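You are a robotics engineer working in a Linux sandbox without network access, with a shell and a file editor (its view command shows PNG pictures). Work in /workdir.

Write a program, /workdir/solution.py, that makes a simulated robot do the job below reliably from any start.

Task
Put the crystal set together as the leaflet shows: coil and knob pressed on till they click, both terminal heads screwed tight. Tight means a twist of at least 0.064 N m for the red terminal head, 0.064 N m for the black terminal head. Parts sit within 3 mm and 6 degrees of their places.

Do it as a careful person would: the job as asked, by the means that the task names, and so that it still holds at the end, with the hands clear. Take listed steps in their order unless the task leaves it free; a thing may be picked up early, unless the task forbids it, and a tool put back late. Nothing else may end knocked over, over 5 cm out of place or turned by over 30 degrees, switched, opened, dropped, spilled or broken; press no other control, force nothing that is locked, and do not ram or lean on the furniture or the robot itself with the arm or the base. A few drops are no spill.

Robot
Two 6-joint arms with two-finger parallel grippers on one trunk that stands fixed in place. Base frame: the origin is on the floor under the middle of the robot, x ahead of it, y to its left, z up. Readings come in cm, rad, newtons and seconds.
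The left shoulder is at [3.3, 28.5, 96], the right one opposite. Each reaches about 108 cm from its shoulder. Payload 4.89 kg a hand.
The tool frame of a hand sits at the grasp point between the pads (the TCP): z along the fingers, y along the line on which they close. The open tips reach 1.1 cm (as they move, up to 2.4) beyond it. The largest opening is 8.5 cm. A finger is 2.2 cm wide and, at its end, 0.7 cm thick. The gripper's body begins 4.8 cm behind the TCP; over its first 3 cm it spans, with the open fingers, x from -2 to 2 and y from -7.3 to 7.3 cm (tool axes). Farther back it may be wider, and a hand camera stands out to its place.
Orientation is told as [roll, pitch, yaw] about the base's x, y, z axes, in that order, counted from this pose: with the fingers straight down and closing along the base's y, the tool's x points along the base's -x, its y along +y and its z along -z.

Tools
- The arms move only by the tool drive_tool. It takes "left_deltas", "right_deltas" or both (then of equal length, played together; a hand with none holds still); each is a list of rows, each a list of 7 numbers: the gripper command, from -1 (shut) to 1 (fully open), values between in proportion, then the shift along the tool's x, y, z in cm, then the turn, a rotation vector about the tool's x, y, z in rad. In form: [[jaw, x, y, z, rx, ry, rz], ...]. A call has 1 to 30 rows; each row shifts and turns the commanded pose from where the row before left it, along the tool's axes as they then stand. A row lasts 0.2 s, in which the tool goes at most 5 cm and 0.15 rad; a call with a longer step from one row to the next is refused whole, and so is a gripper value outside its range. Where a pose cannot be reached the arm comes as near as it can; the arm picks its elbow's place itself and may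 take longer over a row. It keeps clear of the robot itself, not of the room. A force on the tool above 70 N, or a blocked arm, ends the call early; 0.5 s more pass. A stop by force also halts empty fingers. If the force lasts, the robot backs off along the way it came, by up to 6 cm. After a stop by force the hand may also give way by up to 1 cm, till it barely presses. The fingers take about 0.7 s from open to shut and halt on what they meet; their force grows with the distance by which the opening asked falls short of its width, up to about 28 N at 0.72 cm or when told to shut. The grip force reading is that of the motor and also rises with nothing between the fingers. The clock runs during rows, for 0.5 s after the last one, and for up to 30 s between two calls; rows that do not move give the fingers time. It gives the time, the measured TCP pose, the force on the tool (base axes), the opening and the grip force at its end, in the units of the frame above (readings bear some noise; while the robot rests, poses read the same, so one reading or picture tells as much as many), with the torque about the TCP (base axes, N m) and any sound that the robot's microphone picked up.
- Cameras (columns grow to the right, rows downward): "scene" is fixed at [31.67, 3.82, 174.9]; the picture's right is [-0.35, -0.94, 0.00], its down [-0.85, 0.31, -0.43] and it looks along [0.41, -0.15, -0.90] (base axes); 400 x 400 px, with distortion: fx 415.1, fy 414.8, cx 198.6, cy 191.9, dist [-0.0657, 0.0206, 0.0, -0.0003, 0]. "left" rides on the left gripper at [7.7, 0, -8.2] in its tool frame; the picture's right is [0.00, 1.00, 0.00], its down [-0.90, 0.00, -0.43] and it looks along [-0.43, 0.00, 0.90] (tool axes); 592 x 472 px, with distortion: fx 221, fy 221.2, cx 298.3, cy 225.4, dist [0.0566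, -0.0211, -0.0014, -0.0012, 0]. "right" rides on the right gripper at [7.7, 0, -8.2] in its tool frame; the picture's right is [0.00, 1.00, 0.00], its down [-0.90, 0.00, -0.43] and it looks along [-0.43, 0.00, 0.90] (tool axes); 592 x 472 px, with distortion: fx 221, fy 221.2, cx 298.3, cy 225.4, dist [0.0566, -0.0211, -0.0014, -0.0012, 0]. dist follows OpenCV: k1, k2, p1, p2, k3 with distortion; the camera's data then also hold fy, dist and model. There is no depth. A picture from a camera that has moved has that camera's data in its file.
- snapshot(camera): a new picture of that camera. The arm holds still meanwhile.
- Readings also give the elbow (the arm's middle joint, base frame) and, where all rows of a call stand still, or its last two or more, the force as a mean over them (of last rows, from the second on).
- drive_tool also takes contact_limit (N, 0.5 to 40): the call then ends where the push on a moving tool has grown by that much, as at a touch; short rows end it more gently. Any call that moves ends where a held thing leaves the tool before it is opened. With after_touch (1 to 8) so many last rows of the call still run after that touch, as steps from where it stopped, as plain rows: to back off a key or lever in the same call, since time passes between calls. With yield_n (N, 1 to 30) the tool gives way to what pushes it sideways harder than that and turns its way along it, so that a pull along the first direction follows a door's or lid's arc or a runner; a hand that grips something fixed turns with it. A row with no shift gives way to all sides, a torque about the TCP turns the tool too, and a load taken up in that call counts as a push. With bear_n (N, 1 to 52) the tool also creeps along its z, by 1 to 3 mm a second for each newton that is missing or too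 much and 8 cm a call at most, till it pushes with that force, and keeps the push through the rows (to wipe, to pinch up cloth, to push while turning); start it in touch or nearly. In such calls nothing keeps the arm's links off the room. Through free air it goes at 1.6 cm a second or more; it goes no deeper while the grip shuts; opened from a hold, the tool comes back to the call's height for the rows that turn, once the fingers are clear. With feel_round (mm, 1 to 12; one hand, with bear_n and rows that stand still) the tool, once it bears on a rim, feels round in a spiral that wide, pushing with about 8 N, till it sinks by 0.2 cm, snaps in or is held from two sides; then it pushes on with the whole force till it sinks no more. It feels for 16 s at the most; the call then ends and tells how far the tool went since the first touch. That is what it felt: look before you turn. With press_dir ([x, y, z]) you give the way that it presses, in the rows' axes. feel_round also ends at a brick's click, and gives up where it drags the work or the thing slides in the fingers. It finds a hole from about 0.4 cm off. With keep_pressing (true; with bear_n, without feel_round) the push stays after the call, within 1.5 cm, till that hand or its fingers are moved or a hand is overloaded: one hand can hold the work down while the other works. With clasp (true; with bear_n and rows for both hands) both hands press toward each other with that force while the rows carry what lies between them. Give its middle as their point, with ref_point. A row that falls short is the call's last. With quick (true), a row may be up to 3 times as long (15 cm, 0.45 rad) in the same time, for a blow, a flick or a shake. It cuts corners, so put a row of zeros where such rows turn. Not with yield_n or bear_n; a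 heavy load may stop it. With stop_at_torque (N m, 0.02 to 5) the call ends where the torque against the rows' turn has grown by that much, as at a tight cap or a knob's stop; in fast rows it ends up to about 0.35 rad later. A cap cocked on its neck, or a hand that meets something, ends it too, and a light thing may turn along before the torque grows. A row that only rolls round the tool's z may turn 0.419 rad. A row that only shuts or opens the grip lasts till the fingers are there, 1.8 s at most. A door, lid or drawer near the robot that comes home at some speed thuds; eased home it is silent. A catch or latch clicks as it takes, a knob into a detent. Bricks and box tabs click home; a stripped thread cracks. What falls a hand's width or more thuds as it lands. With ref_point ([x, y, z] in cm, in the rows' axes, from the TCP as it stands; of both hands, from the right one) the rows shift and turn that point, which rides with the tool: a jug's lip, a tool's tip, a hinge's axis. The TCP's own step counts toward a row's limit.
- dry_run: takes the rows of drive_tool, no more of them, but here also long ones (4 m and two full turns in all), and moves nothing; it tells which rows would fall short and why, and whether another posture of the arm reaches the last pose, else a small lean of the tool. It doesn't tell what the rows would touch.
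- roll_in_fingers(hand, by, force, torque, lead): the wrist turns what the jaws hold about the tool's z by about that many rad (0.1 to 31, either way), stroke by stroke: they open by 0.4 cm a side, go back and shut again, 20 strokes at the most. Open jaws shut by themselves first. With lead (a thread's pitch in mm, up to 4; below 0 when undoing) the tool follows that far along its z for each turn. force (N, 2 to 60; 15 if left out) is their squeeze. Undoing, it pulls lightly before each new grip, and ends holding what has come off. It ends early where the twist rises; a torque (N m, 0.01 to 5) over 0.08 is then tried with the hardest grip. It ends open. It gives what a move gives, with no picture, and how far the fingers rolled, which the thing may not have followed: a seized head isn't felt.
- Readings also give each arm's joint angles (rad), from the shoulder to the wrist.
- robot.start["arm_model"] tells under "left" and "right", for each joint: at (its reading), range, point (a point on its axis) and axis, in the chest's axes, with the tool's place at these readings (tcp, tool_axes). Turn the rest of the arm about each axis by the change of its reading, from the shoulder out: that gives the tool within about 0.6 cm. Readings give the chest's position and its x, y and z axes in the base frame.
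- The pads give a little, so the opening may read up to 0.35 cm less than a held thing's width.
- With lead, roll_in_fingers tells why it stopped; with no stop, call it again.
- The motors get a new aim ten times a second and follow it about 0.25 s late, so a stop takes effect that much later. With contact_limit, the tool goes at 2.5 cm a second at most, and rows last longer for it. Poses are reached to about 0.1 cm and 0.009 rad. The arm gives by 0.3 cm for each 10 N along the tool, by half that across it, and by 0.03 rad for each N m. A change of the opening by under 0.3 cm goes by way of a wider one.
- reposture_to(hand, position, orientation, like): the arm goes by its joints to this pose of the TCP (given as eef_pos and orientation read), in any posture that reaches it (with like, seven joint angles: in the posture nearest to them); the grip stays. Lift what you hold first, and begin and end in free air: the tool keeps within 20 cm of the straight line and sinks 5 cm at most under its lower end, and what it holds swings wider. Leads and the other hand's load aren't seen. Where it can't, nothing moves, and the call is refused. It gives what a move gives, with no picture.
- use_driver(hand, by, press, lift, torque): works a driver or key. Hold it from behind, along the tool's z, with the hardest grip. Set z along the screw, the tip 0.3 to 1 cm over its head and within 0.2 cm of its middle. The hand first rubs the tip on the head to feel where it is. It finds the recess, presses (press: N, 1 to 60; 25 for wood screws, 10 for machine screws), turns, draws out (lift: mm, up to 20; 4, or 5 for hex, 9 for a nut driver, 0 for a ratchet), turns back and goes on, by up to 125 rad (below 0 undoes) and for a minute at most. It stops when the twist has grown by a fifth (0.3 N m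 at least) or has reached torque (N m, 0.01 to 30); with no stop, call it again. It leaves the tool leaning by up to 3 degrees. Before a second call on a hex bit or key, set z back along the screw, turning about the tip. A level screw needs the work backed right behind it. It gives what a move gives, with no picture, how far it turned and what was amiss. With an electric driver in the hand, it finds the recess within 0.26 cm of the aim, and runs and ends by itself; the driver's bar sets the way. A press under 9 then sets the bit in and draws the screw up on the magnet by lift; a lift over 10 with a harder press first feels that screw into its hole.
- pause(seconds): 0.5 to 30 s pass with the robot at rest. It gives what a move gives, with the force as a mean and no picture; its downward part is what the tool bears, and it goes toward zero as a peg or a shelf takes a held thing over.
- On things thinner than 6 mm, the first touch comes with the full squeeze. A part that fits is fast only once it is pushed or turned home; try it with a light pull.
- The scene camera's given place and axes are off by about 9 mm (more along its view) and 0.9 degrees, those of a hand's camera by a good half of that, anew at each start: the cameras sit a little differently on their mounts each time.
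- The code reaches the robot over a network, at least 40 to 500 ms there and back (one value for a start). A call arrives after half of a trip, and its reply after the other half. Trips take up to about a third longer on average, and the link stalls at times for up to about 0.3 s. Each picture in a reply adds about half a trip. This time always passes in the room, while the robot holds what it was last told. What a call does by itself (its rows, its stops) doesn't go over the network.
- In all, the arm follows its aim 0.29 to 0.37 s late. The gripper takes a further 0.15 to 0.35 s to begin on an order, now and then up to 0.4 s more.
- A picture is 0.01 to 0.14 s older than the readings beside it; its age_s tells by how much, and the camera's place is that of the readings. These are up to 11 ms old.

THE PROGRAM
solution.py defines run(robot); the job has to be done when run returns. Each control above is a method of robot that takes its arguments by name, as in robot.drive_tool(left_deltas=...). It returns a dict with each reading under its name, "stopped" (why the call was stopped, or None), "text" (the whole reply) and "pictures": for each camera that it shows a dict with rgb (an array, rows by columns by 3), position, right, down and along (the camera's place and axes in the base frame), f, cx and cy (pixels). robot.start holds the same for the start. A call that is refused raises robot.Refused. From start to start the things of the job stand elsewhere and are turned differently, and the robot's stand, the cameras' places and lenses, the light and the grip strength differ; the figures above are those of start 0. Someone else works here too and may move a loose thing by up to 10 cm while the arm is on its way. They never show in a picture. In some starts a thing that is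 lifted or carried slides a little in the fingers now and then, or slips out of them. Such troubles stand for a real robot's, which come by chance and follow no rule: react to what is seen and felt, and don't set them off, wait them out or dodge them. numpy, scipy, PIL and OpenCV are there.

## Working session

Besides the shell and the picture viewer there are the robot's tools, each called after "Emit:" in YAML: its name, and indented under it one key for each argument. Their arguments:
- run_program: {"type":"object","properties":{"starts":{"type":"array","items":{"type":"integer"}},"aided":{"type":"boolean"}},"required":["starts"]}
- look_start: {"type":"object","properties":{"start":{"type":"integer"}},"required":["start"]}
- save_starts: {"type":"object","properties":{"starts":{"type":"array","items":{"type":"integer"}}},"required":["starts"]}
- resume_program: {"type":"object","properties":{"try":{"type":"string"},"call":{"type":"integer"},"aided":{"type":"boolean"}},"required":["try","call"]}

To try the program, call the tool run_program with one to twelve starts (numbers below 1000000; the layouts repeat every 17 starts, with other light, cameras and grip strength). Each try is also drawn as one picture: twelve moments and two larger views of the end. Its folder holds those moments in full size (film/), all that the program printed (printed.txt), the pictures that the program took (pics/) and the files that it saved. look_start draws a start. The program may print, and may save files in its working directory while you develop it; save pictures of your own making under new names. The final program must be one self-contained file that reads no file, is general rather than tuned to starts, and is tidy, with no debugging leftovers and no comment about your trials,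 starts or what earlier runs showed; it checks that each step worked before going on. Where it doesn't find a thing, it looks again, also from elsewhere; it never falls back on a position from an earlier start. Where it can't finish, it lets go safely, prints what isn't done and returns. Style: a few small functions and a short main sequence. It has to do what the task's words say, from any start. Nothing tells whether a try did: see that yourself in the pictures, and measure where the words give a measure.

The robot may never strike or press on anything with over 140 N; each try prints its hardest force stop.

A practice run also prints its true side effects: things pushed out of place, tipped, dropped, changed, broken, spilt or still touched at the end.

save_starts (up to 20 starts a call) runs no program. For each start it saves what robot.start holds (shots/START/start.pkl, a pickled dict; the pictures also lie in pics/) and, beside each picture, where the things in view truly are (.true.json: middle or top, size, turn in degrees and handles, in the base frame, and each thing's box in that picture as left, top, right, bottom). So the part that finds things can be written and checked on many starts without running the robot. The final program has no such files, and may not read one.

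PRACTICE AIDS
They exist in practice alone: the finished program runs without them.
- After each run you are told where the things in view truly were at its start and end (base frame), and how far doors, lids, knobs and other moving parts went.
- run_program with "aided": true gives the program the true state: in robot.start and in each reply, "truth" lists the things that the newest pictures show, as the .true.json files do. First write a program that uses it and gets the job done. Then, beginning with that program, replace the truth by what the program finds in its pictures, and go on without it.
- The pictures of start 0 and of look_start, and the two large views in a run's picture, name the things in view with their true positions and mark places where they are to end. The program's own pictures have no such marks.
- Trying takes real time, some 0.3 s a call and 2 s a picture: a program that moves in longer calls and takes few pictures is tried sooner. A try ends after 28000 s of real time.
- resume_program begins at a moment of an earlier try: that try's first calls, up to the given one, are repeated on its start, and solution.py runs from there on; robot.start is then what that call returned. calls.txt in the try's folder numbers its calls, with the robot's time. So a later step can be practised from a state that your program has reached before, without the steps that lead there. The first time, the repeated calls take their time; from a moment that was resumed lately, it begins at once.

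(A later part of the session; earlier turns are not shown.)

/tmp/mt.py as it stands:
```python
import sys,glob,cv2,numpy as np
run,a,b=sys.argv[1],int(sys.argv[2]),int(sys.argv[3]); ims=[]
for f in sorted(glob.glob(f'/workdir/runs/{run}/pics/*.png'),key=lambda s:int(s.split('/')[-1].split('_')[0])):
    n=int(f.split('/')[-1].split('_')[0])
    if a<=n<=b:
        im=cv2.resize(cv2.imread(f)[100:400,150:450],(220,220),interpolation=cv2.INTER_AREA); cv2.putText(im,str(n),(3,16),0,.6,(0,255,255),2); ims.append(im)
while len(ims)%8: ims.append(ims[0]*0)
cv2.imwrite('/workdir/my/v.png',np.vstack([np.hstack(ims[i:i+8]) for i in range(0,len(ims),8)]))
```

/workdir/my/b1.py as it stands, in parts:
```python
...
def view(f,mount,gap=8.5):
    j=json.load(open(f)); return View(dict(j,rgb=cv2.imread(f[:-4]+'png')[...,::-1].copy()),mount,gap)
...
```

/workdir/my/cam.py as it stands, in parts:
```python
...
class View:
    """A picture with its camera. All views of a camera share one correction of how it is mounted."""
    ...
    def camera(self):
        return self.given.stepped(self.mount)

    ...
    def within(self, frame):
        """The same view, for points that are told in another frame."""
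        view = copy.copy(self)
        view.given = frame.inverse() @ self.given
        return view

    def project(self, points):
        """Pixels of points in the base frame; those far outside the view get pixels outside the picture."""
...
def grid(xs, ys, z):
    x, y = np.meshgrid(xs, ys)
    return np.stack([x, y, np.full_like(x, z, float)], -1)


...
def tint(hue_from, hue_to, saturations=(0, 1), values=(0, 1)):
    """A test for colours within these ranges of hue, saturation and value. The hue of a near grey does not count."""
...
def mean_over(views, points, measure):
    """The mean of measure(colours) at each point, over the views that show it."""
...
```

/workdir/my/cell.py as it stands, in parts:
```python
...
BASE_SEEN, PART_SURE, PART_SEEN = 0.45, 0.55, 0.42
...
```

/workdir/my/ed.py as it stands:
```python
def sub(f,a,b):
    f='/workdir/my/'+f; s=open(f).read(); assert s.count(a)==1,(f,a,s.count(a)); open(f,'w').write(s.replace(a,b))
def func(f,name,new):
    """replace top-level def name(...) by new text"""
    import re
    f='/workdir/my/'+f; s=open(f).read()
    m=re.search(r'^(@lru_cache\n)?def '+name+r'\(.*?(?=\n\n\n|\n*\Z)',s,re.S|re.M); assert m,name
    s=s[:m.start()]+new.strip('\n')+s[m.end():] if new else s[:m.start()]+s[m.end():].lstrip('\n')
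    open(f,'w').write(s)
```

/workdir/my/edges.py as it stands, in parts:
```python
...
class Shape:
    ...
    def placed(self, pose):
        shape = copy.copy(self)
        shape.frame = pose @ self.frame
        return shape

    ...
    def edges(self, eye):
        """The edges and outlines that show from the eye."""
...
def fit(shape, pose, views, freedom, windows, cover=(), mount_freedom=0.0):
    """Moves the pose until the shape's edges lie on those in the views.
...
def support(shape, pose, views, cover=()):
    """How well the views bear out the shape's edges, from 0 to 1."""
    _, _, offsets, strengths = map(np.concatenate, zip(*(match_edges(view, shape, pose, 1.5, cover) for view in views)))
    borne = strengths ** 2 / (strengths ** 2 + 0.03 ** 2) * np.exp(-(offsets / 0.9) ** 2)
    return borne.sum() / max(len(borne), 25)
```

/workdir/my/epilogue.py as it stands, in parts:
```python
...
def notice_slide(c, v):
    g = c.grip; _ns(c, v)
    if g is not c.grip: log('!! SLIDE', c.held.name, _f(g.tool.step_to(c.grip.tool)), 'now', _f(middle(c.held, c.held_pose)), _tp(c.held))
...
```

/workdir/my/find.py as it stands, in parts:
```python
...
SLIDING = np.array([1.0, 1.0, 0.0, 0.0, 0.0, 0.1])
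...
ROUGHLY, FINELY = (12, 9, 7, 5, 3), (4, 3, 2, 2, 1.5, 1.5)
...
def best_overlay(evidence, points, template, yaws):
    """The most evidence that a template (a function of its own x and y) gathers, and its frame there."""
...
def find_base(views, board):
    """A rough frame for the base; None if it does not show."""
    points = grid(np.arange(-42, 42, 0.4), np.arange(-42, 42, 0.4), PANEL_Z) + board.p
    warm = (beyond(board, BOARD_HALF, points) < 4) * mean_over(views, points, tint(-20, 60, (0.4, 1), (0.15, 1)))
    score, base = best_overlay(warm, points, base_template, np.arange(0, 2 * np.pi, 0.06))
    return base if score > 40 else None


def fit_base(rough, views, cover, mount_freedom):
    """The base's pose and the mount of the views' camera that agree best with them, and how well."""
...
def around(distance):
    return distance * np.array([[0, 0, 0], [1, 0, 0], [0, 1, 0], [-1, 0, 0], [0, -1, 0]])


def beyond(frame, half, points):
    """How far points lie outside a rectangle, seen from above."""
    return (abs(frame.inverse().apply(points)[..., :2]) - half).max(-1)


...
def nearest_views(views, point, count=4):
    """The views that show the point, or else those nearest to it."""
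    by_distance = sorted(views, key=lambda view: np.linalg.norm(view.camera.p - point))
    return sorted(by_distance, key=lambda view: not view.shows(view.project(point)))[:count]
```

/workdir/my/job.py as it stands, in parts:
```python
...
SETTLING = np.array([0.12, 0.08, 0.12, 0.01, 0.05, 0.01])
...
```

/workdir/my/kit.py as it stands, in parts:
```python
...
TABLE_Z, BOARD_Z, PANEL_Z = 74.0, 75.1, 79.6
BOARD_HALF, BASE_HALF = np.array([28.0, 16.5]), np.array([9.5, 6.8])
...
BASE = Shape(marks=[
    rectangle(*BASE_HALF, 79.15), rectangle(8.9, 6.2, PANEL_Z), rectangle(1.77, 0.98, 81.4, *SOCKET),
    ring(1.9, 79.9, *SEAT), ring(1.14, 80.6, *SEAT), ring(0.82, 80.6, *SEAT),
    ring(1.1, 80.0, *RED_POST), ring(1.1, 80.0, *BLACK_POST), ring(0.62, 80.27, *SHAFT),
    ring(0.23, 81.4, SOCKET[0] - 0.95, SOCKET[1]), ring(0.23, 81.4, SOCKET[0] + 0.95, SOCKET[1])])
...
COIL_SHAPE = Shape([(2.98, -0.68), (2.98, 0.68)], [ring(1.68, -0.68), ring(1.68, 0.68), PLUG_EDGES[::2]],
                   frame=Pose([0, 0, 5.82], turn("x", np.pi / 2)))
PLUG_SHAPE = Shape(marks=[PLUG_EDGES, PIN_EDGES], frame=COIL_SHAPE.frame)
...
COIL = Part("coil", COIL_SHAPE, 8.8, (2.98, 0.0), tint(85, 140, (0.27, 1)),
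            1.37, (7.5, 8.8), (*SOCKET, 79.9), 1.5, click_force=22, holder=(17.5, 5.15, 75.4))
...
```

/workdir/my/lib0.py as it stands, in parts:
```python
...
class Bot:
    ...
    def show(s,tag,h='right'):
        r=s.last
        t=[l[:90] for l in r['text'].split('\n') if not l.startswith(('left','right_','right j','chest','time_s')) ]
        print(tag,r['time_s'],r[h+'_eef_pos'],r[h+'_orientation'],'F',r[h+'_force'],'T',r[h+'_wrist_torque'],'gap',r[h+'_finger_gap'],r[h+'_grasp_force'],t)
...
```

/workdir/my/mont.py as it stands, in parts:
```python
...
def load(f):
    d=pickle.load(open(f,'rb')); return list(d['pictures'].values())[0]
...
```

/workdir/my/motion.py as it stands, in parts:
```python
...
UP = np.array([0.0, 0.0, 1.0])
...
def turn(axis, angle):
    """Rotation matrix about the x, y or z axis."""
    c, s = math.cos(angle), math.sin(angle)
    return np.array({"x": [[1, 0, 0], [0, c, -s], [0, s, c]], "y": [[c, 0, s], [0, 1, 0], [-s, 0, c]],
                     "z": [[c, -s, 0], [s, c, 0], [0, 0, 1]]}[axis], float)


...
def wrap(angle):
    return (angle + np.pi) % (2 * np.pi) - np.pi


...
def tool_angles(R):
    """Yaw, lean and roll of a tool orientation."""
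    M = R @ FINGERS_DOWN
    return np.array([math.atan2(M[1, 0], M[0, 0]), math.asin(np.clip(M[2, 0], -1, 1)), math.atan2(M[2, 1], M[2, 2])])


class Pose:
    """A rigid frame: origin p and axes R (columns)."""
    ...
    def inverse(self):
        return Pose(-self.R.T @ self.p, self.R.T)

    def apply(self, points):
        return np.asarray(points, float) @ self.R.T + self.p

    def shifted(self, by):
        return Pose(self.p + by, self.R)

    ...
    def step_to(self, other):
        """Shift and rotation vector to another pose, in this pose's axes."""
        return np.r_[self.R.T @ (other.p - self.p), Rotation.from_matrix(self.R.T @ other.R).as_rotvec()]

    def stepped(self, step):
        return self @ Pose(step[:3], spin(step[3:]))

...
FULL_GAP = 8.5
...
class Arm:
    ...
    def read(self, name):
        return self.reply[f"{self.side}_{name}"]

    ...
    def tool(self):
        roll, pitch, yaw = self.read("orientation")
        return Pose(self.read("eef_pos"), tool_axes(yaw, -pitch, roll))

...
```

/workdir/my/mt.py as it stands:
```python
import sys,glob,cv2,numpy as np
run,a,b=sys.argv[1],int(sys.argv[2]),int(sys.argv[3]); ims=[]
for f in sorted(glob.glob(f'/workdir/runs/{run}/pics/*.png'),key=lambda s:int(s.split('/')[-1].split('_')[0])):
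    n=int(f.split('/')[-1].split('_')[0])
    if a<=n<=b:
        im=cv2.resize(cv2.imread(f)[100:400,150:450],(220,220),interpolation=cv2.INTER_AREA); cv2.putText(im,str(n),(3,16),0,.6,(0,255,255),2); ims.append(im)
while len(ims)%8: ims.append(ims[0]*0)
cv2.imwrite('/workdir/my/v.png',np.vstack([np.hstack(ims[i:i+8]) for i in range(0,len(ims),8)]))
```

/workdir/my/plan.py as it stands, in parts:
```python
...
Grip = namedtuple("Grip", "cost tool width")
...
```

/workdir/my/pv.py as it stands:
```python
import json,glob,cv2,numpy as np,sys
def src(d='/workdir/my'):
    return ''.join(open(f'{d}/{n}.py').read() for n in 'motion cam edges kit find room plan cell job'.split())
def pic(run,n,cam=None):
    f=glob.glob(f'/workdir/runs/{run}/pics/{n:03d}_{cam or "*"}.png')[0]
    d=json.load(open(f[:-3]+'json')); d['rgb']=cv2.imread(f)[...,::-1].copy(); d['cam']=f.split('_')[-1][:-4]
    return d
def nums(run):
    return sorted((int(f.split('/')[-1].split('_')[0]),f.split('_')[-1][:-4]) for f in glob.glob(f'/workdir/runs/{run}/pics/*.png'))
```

```bash
cd /workdir/my; cat > t35.py <<'E'
from pv import *
exec(src())
import pickle,os,time
from multiprocessing import Pool
cv2.setNumThreads(1)
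def f(v,n=2): return np.round(v,n).tolist()
def rough(views,board):
    points = grid(np.arange(-42, 42, 0.4), np.arange(-42, 42, 0.4), PANEL_Z) + board.p
    warm = (beyond(board, BOARD_HALF, points) < 4) * mean_over(views, points, tint(-20, 60, (0.4, 1), (0.15, 1)))
    return [best_overlay(w, points, base_template, np.arange(0, 2 * np.pi, 0.06)) for w in (warm,warm**2)]
def one(case):
    run,ns,board,base,m0=case; board,base=Pose(*board),Pose(*base); m=np.zeros(6)
    V=[View(pic(run,n),m,FULL_GAP) for n in ns]; true=[v.given.stepped(m0) for v in V]
    rng=np.random.default_rng(int(run[-3:])); e=rng.normal(size=6)*[.35,.35,0,.007,.007,.007]; o=[[],[]]
    for dz in (-2.4,-1.6,-.8,0,.8,1.6,2.4):
        e[2]=dz
        for v,t in zip(V,true): v.given=t.stepped(-e)
        for k,(s,b) in enumerate(rough(V[:6],board)):
            o[k].append(f'{s:4.0f} {np.linalg.norm(b.p-base.p):4.1f} {math.degrees(wrap(b.yaw-base.yaw)):4.0f}')
    print(run[-3:],' |'.join(o[0]),'\n   ',' |'.join(o[1]),flush=True)
Pool().map(one,pickle.load(open('surveys.pkl','rb')))
E
time OMP_NUM_THREADS=1 OPENBLAS_NUM_THREADS=1 python3 t35.py
```

```text
244  120  0.7   -4 | 137  0.6   -4 | 178  0.2   -0 | 219  0.5   -0 | 236  0.5    3 | 220  0.7   -0 | 170  0.7   -0 
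      80  0.7   -4 | 103  0.6   -0 | 147  0.2   -0 | 179  0.2   -0 | 190  0.5   -0 | 173  0.7   -0 | 127  0.7   -0
308  146  1.7    3 | 154  1.3    3 | 162  0.8    3 | 216  0.5   -1 | 221  0.5   -1 | 196  0.8    3 | 150  1.2    3 
      90  1.7    3 | 101  1.3    3 | 115  0.8    3 | 157  0.5   -1 | 153  0.5   -1 | 125  0.8   -1 |  88  1.2    3
251   86  0.9 -107 | 108  1.2    9 | 146  0.9    2 | 186  0.6    2 | 211  0.9    2 | 210  0.9    2 | 172  0.9    2 
      76 32.1  143 |  67  1.2 -107 | 100  0.9    6 | 145  0.6    2 | 173  0.6    2 | 164  0.9    2 | 126  0.7    2
310   93  2.0    3 | 113  1.6    3 | 154  0.7    3 | 219  0.2   -0 | 220  0.2   -0 | 197  0.2   -0 | 147  0.6   -0 
      55  1.6  -28 |  69  1.5 -107 | 110  0.2   -0 | 172  0.2   -0 | 169  0.2   -0 | 143  0.2   -0 | 111  0.5   -0
256  142  0.9   -2 | 169  0.3   -2 | 220  0.3   -2 | 244  0.2   -2 | 222  0.2    2 | 182  0.5   -2 | 160  0.9   -2 
     104  0.9   -2 | 127  0.3   -2 | 191  0.3   -2 | 226  0.2   -2 | 199  0.5   -2 | 166  0.5   -2 | 147  0.9   -2
239  170  1.5   -2 | 202  1.0   -2 | 229  0.6    2 | 223  0.6   -2 | 203  0.6   -2 | 169  0.9   -2 | 145  0.9   -2 
     125  1.5   -2 | 166  1.0   -2 | 199  1.0    2 | 202  1.0   -2 | 176  0.6   -2 | 145  0.4   -2 | 114  0.9    2
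261  117  2.5   -0 | 136  1.9   -0 | 162  1.4   -0 | 192  1.1    3 | 203  1.1    3 | 204  1.1   -0 | 177  1.1   -0 
      86 33.9 -100 |  97  1.4    3 | 125  1.1   -0 | 160  1.1    3 | 170  0.7   -0 | 159  1.1   -0 | 137  1.2   -0
341  134  0.7    2 | 168  0.5    2 | 222  0.6    2 | 239  0.6    2 | 223  0.9    2 | 180  0.9    2 | 154  1.6   -2 
     104 27.4  156 | 131  0.5    2 | 195  0.6    2 | 220  0.6    2 | 203  0.9    2 | 160  0.7    2 | 141  1.6   -2
263  112  2.0   -5 | 118  1.9   -5 | 153  1.5   -8 | 207  0.7   -1 | 227  1.1   -1 | 209  1.1   -1 | 177  1.5   -1 
      65  2.0   -8 |  83  2.0  -11 | 108  1.6  -11 | 156  0.7   -1 | 180  0.7   -1 | 148  1.1   -1 | 124  1.5   -1
343  112  0.7    3 | 162  0.3   -0 | 204  0.1   -0 | 237  0.1   -0 | 234  0.1   -0 | 214  0.5   -0 | 198  0.7   -0 
      81  0.1   -0 | 114  0.1   -0 | 146  0.1   -0 | 180  0.1   -0 | 169  0.1   -0 | 149  0.5   -0 | 128  0.7   -0
340   86  1.7  -94 |  93  0.8    1 | 128  0.5    1 | 174  0.5    1 | 188  0.5   -2 | 186  0.8   -2 | 154  1.3   -2 
      77 33.8 -166 |  64 41.6    5 |  83  0.2    1 | 123  0.5   -2 | 145  0.5   -2 | 134  0.8   -2 | 102  1.3   -2
344  116  2.5   -0 | 125  1.9   -0 | 138  1.0    3 | 199  0.8   -0 | 225  0.8   -0 | 212  0.5   -0 | 175  0.8   -0 
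      64  1.9    3 |  73  1.6   -0 |  96  1.0    3 | 149  0.4   -0 | 176  0.4   -0 | 159  0.5   -0 | 120  0.8   -0
345   97  1.6  -26 | 117  0.8   -2 | 190  0.3    2 | 251  0.3    2 | 268  0.3    2 | 242  0.6    2 | 191  0.9    2 
      72 25.6   50 |  76  2.2  -19 | 138  0.3    2 | 208  0.3    2 | 228  0.3    2 | 198  0.6    2 | 135  0.9    2
350  125  2.4    1 | 126  2.0    1 | 141  1.5    7 | 176  0.8    1 | 196  0.4    1 | 189  0.8    1 | 151  1.2    4 
      72  2.4    4 |  75  1.6    1 | 100  1.5    7 | 131  0.8    4 | 148  0.4    1 | 125  0.8    1 |  88  1.1    1
347  100  1.4  -25 | 119  0.9  -19 | 155  0.4   -1 | 214  0.2   -1 | 241  0.2   -1 | 218  0.6   -1 | 186  1.1   -1 
      90 33.6   40 |  91 27.1  122 | 124  0.4   -1 | 181  0.2   -1 | 195  0.2   -1 | 164  0.6   -1 | 131  0.7   -1
352  105  1.6   -2 | 132  1.2   -9 | 178  0.3   -2 | 197  0.3   -2 | 187  0.7   -2 | 154  0.7   -2 | 135  1.2   -5 
      52 29.6  -98 |  84  1.2   -9 | 121  0.6    1 | 134  0.6   -2 | 126  0.7   -2 |  98  1.1   -5 |  84  1.2   -5
349  106  0.2    1 | 149  0.2    1 | 195  0.5    1 | 231  0.5    1 | 237  0.6    1 | 213  0.6    1 | 176  0.9   -2 
      62 41.3   39 |  88  0.2    1 | 129  0.5    1 | 160  0.5    1 | 160  0.6    1 | 136  0.6   -2 | 108  0.9   -2
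353  135  0.2    2 | 179  0.4    2 | 202  0.4    2 | 209  0.4    2 | 198  0.4    2 | 163  0.4    2 | 134  1.0   -1 
      77  0.2    2 | 119  0.4    2 | 152  0.4    2 | 172  0.4    2 | 161  0.4    2 | 125  0.8    2 | 103  1.0   -1
354   99  1.2  -25 | 129  1.7    6 | 171  1.1    2 | 213  1.1    2 | 213  1.1    2 | 195  0.9   -1 | 171  0.9   -1 
      84 35.5  -74 |  90  1.5  -22 | 128  1.1    2 | 173  0.8   -1 | 174  1.1    2 | 146  0.9   -1 | 119  0.9   -1
355  138  1.0    2 | 189  0.7    2 | 224  0.7    2 | 227  0.1    2 | 217  0.4    2 | 203  0.8    2 | 181  0.8    2 
     107  1.0    2 | 158  0.7    2 | 202  0.7    2 | 204  0.1    2 | 182  0.4    2 | 163  0.8   -2 | 146  0.8   -2
real	0m35.294s
user	1m5.881s
sys	0m0.285s
```

```bash
cd /workdir/my; python3 - <<'E'
exec(open('/workdir/my/ed.py').read())
func('find.py','find_base','''def find_base(views, board):
    """A rough frame for the base, allowing for a camera that is off along its view; None if the base does not show."""
    points, options = grid(np.arange(-42, 42, 0.4), np.arange(-42, 42, 0.4), PANEL_Z) + board.p, []
    for depth in np.arange(-2.4, 2, 0.8):
        moved = [view.within(Pose(-depth * view.given.R[:, 2])) for view in views]
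        warm = (beyond(board, BOARD_HALF, points) < 4) * mean_over(moved, points, tint(-20, 60, (0.4, 1), (0.15, 1)))
        options.append(best_overlay(warm, points, base_template, np.arange(0, 2 * np.pi, 0.06)))
    score, base = max(options, key=itemgetter(0))
    return base if score > 40 else None
''')
func('find.py','fit_base','''def fit_base(rough, views, cover, mount_freedom):
    """The base's pose and the mount of the views' camera that agree best with them, and how well."""
    def settle(guess, mount):
        views[0].mount[:] = mount
        base = fit(BASE, guess, views, SLIDING, (14, 10, 8, 6, 4, 3, 2, 1.5, 1.5), cover, mount_freedom)
        return support(BASE, base, views, cover), base, views[0].mount.copy()

    known = views[0].mount.copy()
    mounts = [known + [0, 0, depth, 0, 0, 0] for depth in ((0, -1.3, 1.3) if mount_freedom else (0,))]
    options = [settle(rough.shifted(shift).turned(turned), mount)
               for shift, turned, mount in product(around(1.0), (0.0, -0.08, 0.08), mounts)]
    best = settle(*max(options, key=itemgetter(0))[1:])
    views[0].mount[:] = known
    return best
''')
E
cat > t36.py <<'E'
from pv import *
exec(src(sys.argv[1]))
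import pickle,os,time
from multiprocessing import Pool
cv2.setNumThreads(1)
def one(case):
    run,ns,board,base,m0=case; board,base=Pose(*board),Pose(*base); m=np.zeros(6)
    V=[View(pic(run,n),m,FULL_GAP) for n in ns]; true=[v.given.stepped(m0) for v in V]
    rng=np.random.default_rng(int(run[-3:])); o=[]; bad=np.zeros(2)
    for dz in (-2.6,-1.7,.6,2.4):
        e=rng.normal(size=6)*[.45,.45,0,.008,.008,.008]; e[2]=dz; t0=time.process_time()
        for v,t in zip(V,true): v.given=t.stepped(-e)
        b=find_base(V[:6],board)
        for k,(r,vs) in enumerate(((b,V[6:]+list(nearest_views(V[:6],b.p+UP*PANEL_Z,2))),(base,V[6:]))):
            s,p,mo=fit_base(r,vs,(),1.0); d=np.linalg.norm(p.p-base.p); o.append(f'{s:.2f} {d:.2f}'); bad[k]+=s<BASE_SEEN or d>.15
    print(run[-3:],' | '.join(o),f'{time.process_time()-t0:.1f}s',flush=True); return bad
print(sum(Pool().map(one,pickle.load(open('surveys.pkl','rb')))),'bad of 80')
E
export OMP_NUM_THREADS=1 OPENBLAS_NUM_THREADS=1; time python3 t36.py /workdir/my/bak5 | tail -8; time python3 t36.py /workdir/my
```

```text
350 0.27 0.62 | 0.76 0.02 | 0.74 0.01 | 0.77 0.01 | 0.74 0.01 | 0.76 0.02 | 0.73 0.01 | 0.76 0.02 1.9s
347 0.15 3.06 | 0.41 0.32 | 0.22 0.78 | 0.45 0.12 | 0.71 0.00 | 0.71 0.01 | 0.71 0.01 | 0.66 0.12 1.7s
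352 0.19 0.66 | 0.46 0.12 | 0.76 0.02 | 0.76 0.02 | 0.76 0.01 | 0.76 0.02 | 0.76 0.01 | 0.67 0.04 1.8s
349 0.41 0.17 | 0.63 0.04 | 0.67 0.02 | 0.67 0.01 | 0.65 0.00 | 0.65 0.00 | 0.65 0.00 | 0.65 0.01 1.8s
353 0.42 0.31 | 0.30 0.08 | 0.64 0.01 | 0.65 0.01 | 0.64 0.01 | 0.65 0.02 | 0.64 0.01 | 0.65 0.01 1.7s
354 0.19 1.29 | 0.41 0.59 | 0.18 1.62 | 0.71 0.02 | 0.70 0.01 | 0.71 0.02 | 0.69 0.01 | 0.71 0.02 1.8s
355 0.36 0.44 | 0.30 1.08 | 0.69 0.00 | 0.68 0.03 | 0.69 0.00 | 0.69 0.01 | 0.68 0.01 | 0.69 0.00 2.0s
[26. 19.] bad of 80
308 0.64 0.01 | 0.64 0.03 | 0.64 0.01 | 0.64 0.03 | 0.64 0.01 | 0.63 0.03 | 0.65 0.00 | 0.63 0.02 6.8s
244 0.71 0.00 | 0.71 0.00 | 0.71 0.00 | 0.71 0.00 | 0.71 0.00 | 0.71 0.00 | 0.70 0.00 | 0.71 0.00 6.9s
310 0.76 0.00 | 0.77 0.00 | 0.76 0.00 | 0.76 0.01 | 0.75 0.00 | 0.77 0.01 | 0.75 0.00 | 0.77 0.01 6.9s
251 0.71 0.01 | 0.71 0.03 | 0.71 0.01 | 0.71 0.06 | 0.70 0.01 | 0.70 0.05 | 0.70 0.01 | 0.70 0.04 7.1s
239 0.68 0.01 | 0.69 0.01 | 0.67 0.01 | 0.69 0.01 | 0.67 0.00 | 0.69 0.01 | 0.66 0.01 | 0.69 0.01 6.9s
256 0.61 0.00 | 0.64 0.01 | 0.62 0.00 | 0.65 0.01 | 0.61 0.00 | 0.64 0.01 | 0.61 0.00 | 0.65 0.01 7.1s
261 0.58 0.00 | 0.61 0.00 | 0.60 0.00 | 0.61 0.01 | 0.59 0.00 | 0.61 0.01 | 0.59 0.00 | 0.60 0.01 6.7s
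341 0.72 0.00 | 0.76 0.00 | 0.73 0.00 | 0.76 0.00 | 0.72 0.00 | 0.76 0.00 | 0.72 0.00 | 0.76 0.00 7.0s
263 0.78 0.01 | 0.79 0.02 | 0.78 0.01 | 0.79 0.02 | 0.77 0.01 | 0.78 0.02 | 0.77 0.01 | 0.78 0.02 6.9s
343 0.72 0.00 | 0.73 0.01 | 0.72 0.01 | 0.73 0.00 | 0.71 0.01 | 0.73 0.01 | 0.71 0.00 | 0.73 0.01 6.4s
340 0.79 0.01 | 0.80 0.01 | 0.77 0.01 | 0.79 0.01 | 0.77 0.01 | 0.79 0.01 | 0.76 0.01 | 0.79 0.01 6.8s
344 0.76 0.00 | 0.78 0.01 | 0.76 0.00 | 0.77 0.02 | 0.76 0.00 | 0.77 0.01 | 0.75 0.00 | 0.77 0.01 6.9s
345 0.66 0.00 | 0.69 0.00 | 0.66 0.00 | 0.69 0.00 | 0.66 0.00 | 0.69 0.00 | 0.66 0.00 | 0.69 0.00 6.9s
350 0.74 0.01 | 0.76 0.03 | 0.74 0.01 | 0.76 0.02 | 0.74 0.01 | 0.76 0.03 | 0.73 0.01 | 0.76 0.02 6.8s
347 0.71 0.01 | 0.71 0.01 | 0.71 0.00 | 0.71 0.01 | 0.71 0.00 | 0.71 0.01 | 0.71 0.00 | 0.71 0.01 6.7s
352 0.76 0.01 | 0.76 0.02 | 0.76 0.01 | 0.75 0.02 | 0.76 0.01 | 0.76 0.02 | 0.76 0.01 | 0.76 0.03 6.9s
349 0.66 0.01 | 0.67 0.01 | 0.66 0.01 | 0.67 0.01 | 0.65 0.01 | 0.66 0.01 | 0.65 0.01 | 0.66 0.01 6.7s
353 0.64 0.01 | 0.65 0.04 | 0.64 0.01 | 0.65 0.04 | 0.64 0.01 | 0.65 0.04 | 0.64 0.01 | 0.65 0.03 6.7s
354 0.71 0.01 | 0.71 0.02 | 0.70 0.01 | 0.71 0.02 | 0.70 0.01 | 0.71 0.02 | 0.69 0.01 | 0.71 0.02 5.9s
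355 0.68 0.01 | 0.69 0.01 | 0.69 0.00 | 0.69 0.01 | 0.69 0.01 | 0.69 0.01 | 0.68 0.01 | 0.69 0.01 5.8s
[0. 0.] bad of 80
real	1m20.903s
user	2m25.399s
sys	0m0.272s

real	4m55.825s
user	8m58.424s
sys	0m0.358s
```

```bash
cd /workdir; ls runs/030_start340/pics/*.png | sed 's/.*\///;s/.png//' | tail -50 | tr '\n' ' '; python3 my/mt.py 030_start340 322 700; cat my/rec.py
```

```text
266_right 268_right 270_right 273_right 275_right 279_right 282_right 291_right 293_right 295_right 297_right 299_right 303_right 306_right 315_right 317_right 319_right 321_right 323_right 328_right 331_right 340_right 352_right 354_right 356_right 358_right 360_right 362_right 364_right 366_right 368_right 370_right 373_right 375_right 377_right 379_right 381_right 383_right 385_right 387_right 389_right 392_right 394_right 398_right 401_right 412_right 414_right 416_right 418_right 420_right """load(run) -> list of recorded views (dev)."""
import pickle,sys,os,re,math,time
sys.path.insert(0,'/workdir/my'); import data
import numpy as np, cv2
src=''.join(open('/workdir/my/'+f+'.py').read() for f in 'motion cam edges kit find room plan cell job'.split())
exec(src)
N={'red terminal head': RED_HEAD, 'black terminal head': BLACK_HEAD, 'cream skirted knob': KNOB, 'crystal cup': CUP,'glass tube': TUBE, 'whisker cap': CAP, 'green ring coil': COIL}
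P={p.name:p for p in LEAFLET_ORDER}
class E(dict):
    def __missing__(e,k):
        if k=='rgb': return cv2.imdecode(np.frombuffer(e['pic']['png'],np.uint8),1)
        if k=='view': return View(dict(e['pic'],rgb=e['rgb']),e['mount'].copy(),None if e['cam']=='scene' else e['gap'])
        if k=='T': return {(N[t['name']].name if t['name'] in N else t['name']):t for t in (e['truth'] or [])}
        if k=='B': return e['base'] and Pose(*e['base'])
        if k=='PL': return {P[n]:Pose(*q) for n,q in e['places'].items()}
        raise KeyError(k)
def load(run): return [E(e) for e in pickle.load(open(f'/workdir/runs/{run}/rec.pkl','rb'))]
def ls(R):
    for i,e in enumerate(R): print(i,e['t'],e['cam'][0],e['where'],e['held'] or '')
crop=data.overlay; save=data.save
```

View /workdir/my/v.png

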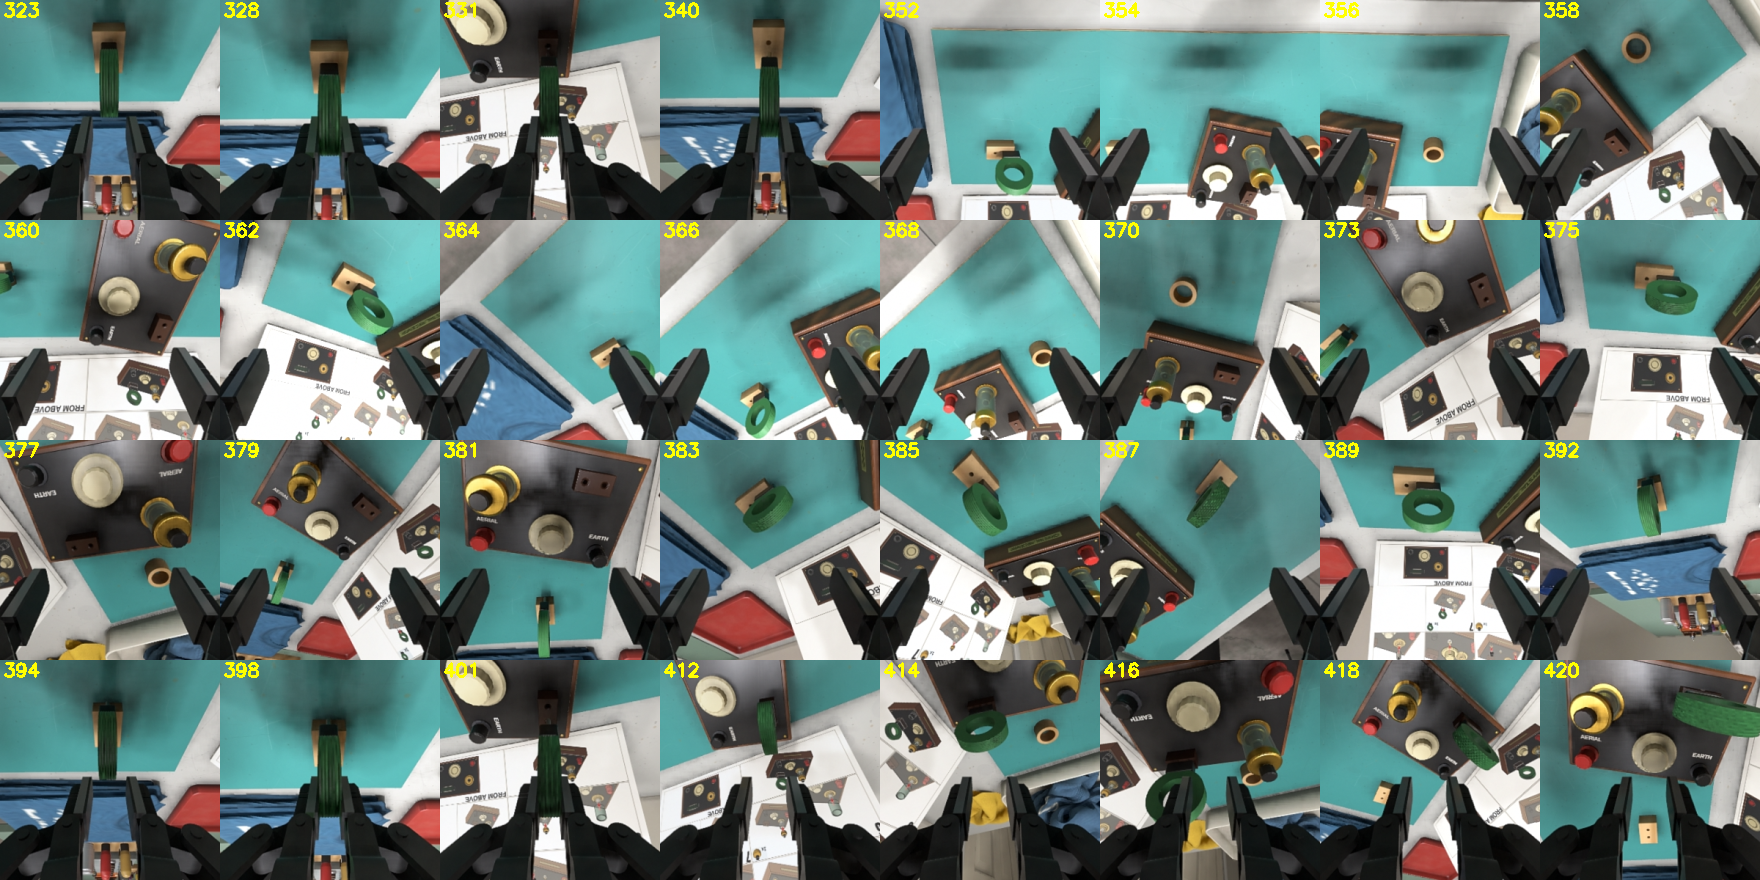

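```bash
cd /workdir/my; sed -n '/def overlay/,/^def save/p' data.py; grep -n "def save" -A6 data.py; cat > t37.py <<'E'
from pv import *
exec(src())
import pickle,types
def f(v,n=2): return np.round(v,n).tolist()
run='030_start340'
_,ns,board,base,m=[c for c in pickle.load(open('surveys.pkl','rb')) if c[0]==run][0]
coil=Pose([93.1,-10.3,75.4],turn('z',math.radians(-44)))
V=[View(pic(run,n),m,2.6) for n in (319,321,323)]
coil=fit(COIL_SHAPE,coil,V,SLIDING,FINELY); print(f(coil.p),math.degrees(coil.yaw))
g,c,b=[View(pic(run,n),m,1.3) for n in (328,331,340)]
grip=Grip(0,coil.inverse()@g.tool,1.37); print('grip',f(grip.tool.p),f(tool_angles(grip.tool.R)))
for v in (g,c,b): print(f(v.tool.p),f(tool_angles(v.tool.R)))
sit=fit(COIL.shape, grip.tool.inverse(), [g.within(g.tool)], SETTLING, FINELY)
def draw(n,v,poses):
    im=cv2.resize(pic(run,n)['rgb'][130:340,250:350,::-1],None,fx=5,fy=5,interpolation=cv2.INTER_CUBIC); im=(255*(im/255)**.55).astype(np.uint8)
    for p,col in poses:
        for sh in (COIL_SHAPE,PLUG_SHAPE):
            pts,_=sh.edges((v.tool@p).inverse().apply(v.camera.p))
            for x,y in (v.project((v.tool@p).apply(pts))+.5-[250,130])*5: cv2.circle(im,(int(x),int(y)),1,col,-1)
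    return im[:,90:410]
cell=types.SimpleNamespace(held=COIL,grip=grip,sitting=sit)
notice_slide(cell,c); s1=cell.sitting; print('slide',f(sit.step_to(s1)))
notice_slide(cell,b); s2=cell.sitting; print('slide',f(sit.step_to(s2)))
cv2.imwrite('v.png',np.hstack([draw(328,g,[]),draw(328,g,[(sit,(0,255,255))]),draw(331,c,[]),draw(331,c,[(s1,(0,255,255))]),draw(340,b,[]),draw(340,b,[(s2,(0,255,255))])]))
E
python3 t37.py
```

```text
def overlay(v,pts,centre,s,size=400):
    u=v.project(np.array(centre,float)); k=size/s
    M=np.array([[k,0,size/2-k*u[0]],[0,k,size/2-k*u[1]]])
    im=cv2.warpAffine(v.image,M,(size,size),flags=cv2.INTER_CUBIC)
    for p in (v.project(pts) if len(pts) else []): cv2.circle(im,tuple(int(round(a)) for a in M@[*p,1]),1,(255,0,255),-1)
    return im
14:def save(ims,cols,out='/workdir/my/v.png'):
15-    h,w=ims[0].shape[:2]; W=np.zeros((h*((len(ims)+cols-1)//cols),w*cols,3),np.uint8)
16-    for i,im in enumerate(ims): W[h*(i//cols):h*(i//cols+1),w*(i%cols):w*(i%cols+1)]=np.clip(im,0,255)
17-    cv2.imwrite(out,W[...,::-1])
18-def loadc(i,View,Pose):
19-    d=load(i,View); C=pickle.load(open('/workdir/my/cal.pkl','rb'))[i]
20-    for c in('left','right'): d['mounts'][c][:]=C['mounts'][c]
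[93.06, -10.27, 75.4] -44.68385182604379
grip [-0.12, 0.02, 8.59] [0.0, 0.4, -0.0]
[92.99, -10.17, 83.99] [-0.78, 0.4, -0.0]
[80.46, 10.69, 91.73] [0.57, 0.4, -0.0]
[92.9, -10.16, 88.11] [-0.78, 0.4, 0.0]
slide [0.05, 0.0, -0.98, 0.0, -0.01, 0.0]
slide [1.49, 0.01, -1.76, 0.0, -0.18, 0.0]
```

View /workdir/my/v.png

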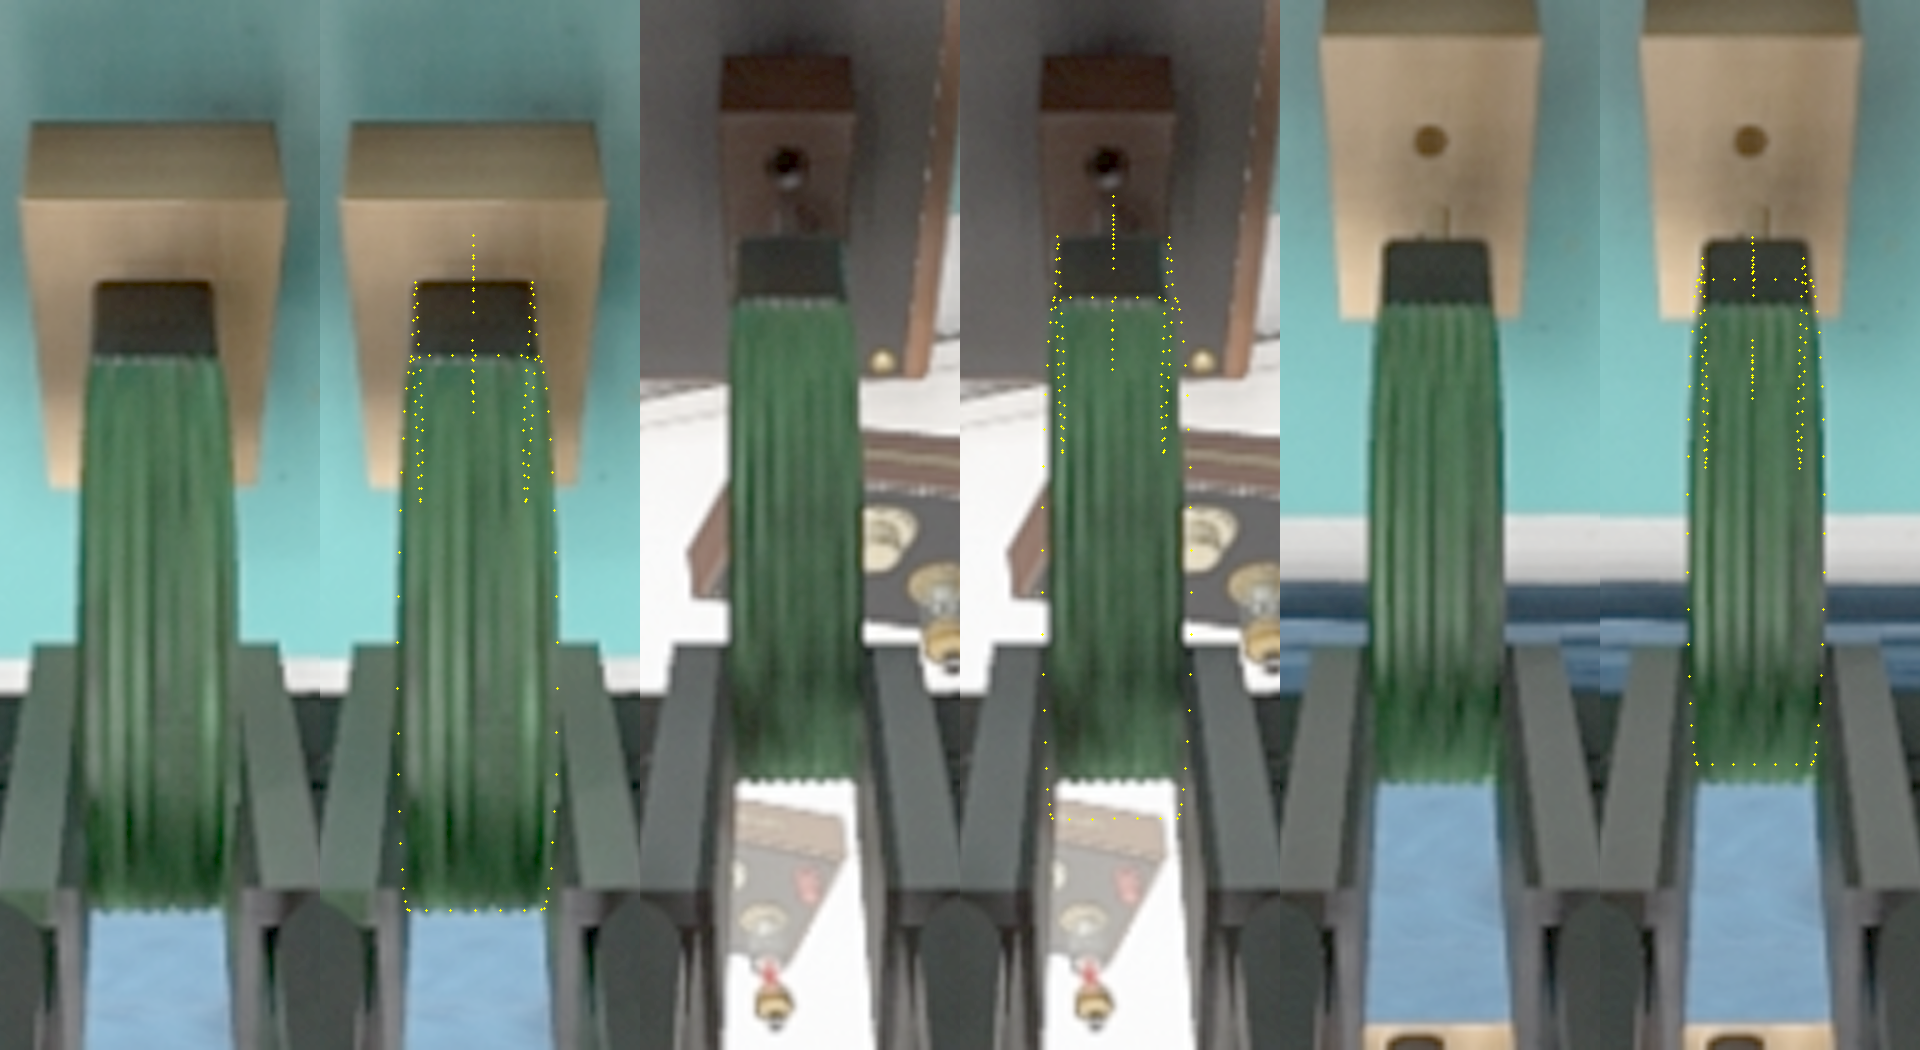

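```bash
cd /workdir/my; ls ../runs/*/rec.pkl; cat >> t37.py <<'E'
for view in (c,b):
    down=view.tool.R.T @ -UP
    pads = Pose([0, 0, 1.4], turn("y", math.atan2(down[0], down[2])))
    shape, views = COIL.shape.placed(pads.inverse() @ sit), [view.within(view.tool @ pads)]
    o=[]
    for drop in np.arange(0,2.5,.4):
        for sw in (0,-.08,.08,-.16,.16,-.24,.24):
            s=fit(shape,Pose(UP*drop,turn('y',sw)),views,[0.03, 0.02, 0.4, 0, 0.05, 0],FINELY)
            o.append((round(support(shape,s,views),2),f(Pose([0,0,0]).step_to(s)),round(drop,1),sw))
    for x in sorted(o)[::-1][:8]: print(x)
    print(support(shape,Pose([0,0,0]),views))
E
python3 t37.py
```

```text
../runs/015_start12/rec.pkl
../runs/015_start5/rec.pkl
../runs/015_start8/rec.pkl
../runs/016_start12/rec.pkl
../runs/016_start8/rec.pkl
../runs/017_start5/rec.pkl
../runs/017_start8/rec.pkl
../runs/018_start52/rec.pkl
../runs/018_start54/rec.pkl
../runs/018_start57/rec.pkl
../runs/018_start58/rec.pkl
../runs/018_start64/rec.pkl
../runs/019_start65/rec.pkl
../runs/019_start66/rec.pkl
../runs/019_start67/rec.pkl
../runs/019_start68/rec.pkl
../runs/019_start69/rec.pkl
../runs/019_start70/rec.pkl
../runs/019_start72/rec.pkl
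../runs/019_start73/rec.pkl
../runs/019_start75/rec.pkl
../runs/019_start77/rec.pkl
../runs/019_start78/rec.pkl
../runs/019_start79/rec.pkl
../runs/026_start238/rec.pkl
../runs/028_start239/rec.pkl
../runs/028_start244/rec.pkl
../runs/028_start251/rec.pkl
../runs/029_start256/rec.pkl
../runs/029_start261/rec.pkl
../runs/029_start263/rec.pkl
[93.06, -10.27, 75.4] -44.68385182604379
grip [-0.12, 0.02, 8.59] [0.0, 0.4, -0.0]
[92.99, -10.17, 83.99] [-0.78, 0.4, -0.0]
[80.46, 10.69, 91.73] [0.57, 0.4, -0.0]
[92.9, -10.16, 88.11] [-0.78, 0.4, 0.0]
slide [0.05, 0.0, -0.98, 0.0, -0.01, 0.0]
slide [1.49, 0.01, -1.76, 0.0, -0.18, 0.0]
(np.float64(0.59), [-0.0, -0.01, 1.2, 0.0, -0.16, 0.0], np.float64(1.2), -0.16)
(np.float64(0.56), [-0.0, -0.0, 1.55, 0.0, -0.24, 0.0], np.float64(1.6), -0.24)
(np.float64(0.56), [0.0, -0.0, 1.34, 0.0, -0.24, 0.0], np.float64(1.2), -0.24)
(np.float64(0.51), [0.0, 0.0, 2.47, 0.0, -0.24, 0.0], np.float64(2.4), -0.24)
(np.float64(0.51), [0.0, 0.0, 2.16, 0.0, -0.08, 0.0], np.float64(2.0), -0.08)
(np.float64(0.5), [-0.0, -0.0, 1.95, 0.0, -0.16, 0.0], np.float64(2.0), -0.16)
(np.float64(0.5), [-0.0, -0.0, 1.51, 0.0, -0.17, 0.0], np.float64(1.6), -0.16)
(np.float64(0.49), [-0.0, 0.0, 2.22, 0.0, -0.09, 0.0], np.float64(2.4), -0.08)
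0.26089084233762666
(np.float64(0.62), [-0.0, -0.0, 1.24, 0.0, -0.25, 0.0], np.float64(1.2), -0.24)
(np.float64(0.57), [0.0, 0.0, 2.46, 0.0, -0.24, 0.0], np.float64(2.4), -0.24)
(np.float64(0.57), [-0.0, -0.0, 1.52, 0.0, -0.25, 0.0], np.float64(1.6), -0.24)
(np.float64(0.55), [-0.0, 0.0, 1.12, 0.0, -0.17, 0.0], np.float64(1.2), -0.16)
(np.float64(0.53), [-0.0, 0.0, 1.91, 0.0, -0.25, 0.0], np.float64(2.0), -0.24)
(np.float64(0.52), [-0.0, 0.0, 2.33, 0.0, -0.16, 0.0], np.float64(2.4), -0.16)
(np.float64(0.51), [-0.0, 0.0, 1.08, 0.0, -0.16, 0.0], np.float64(0.8), -0.16)
(np.float64(0.47), [-0.0, 0.0, 0.99, 0.0, -0.09, 0.0], np.float64(1.2), -0.08)
0.2649809655460496
```

```bash
cd /workdir/my; sed -i '/^for view in (c,b):/,$d' t37.py; cat >> t37.py <<'E'
from scipy.optimize import least_squares
view=b
down=view.tool.R.T @ -UP
pads = Pose([0, 0, 1.4], turn("y", math.atan2(down[0], down[2])))
def rows(x):
    P=view.tool@pads@Pose([x[0],0,x[1]],turn('y',x[2]))@pads.inverse()@sit@COIL_SHAPE.frame
    a=np.linspace(0,6.283,2000); r=view.project(P.apply(np.c_[2.98*np.cos(a),2.98*np.sin(a),0*a]))[:,1]
    p=view.project(P.apply([[1.55,-4.27,0],[-1.55,-4.27,0]]))[:,1].min()
    return np.array([r.min(),r.max(),p])
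r0=rows([0,0,0]); print((r0+.5-130)*5)
for d in ([303,783,240],[300,783,240],[303,780,242]):
    s=least_squares(lambda x: rows(x)-r0-(np.array(d)-[358,910,282])/5,[0,1,0]); print(f(s.x),'pins move x',s.x[0]+7.2*math.sin(s.x[2]))
print(f((pads.inverse()@sit).p))
E
python3 t37.py | tail -5
```

```text
[355.26337446 910.19004619 273.56119598]
[-0.66, 1.72, 0.01] pins move x -0.5634775460013102
[-0.56, 1.67, -0.0] pins move x -0.577306582053606
[-0.7, 1.78, 0.0] pins move x -0.6674707846938287
[0.44, 0.0, 7.3]
```

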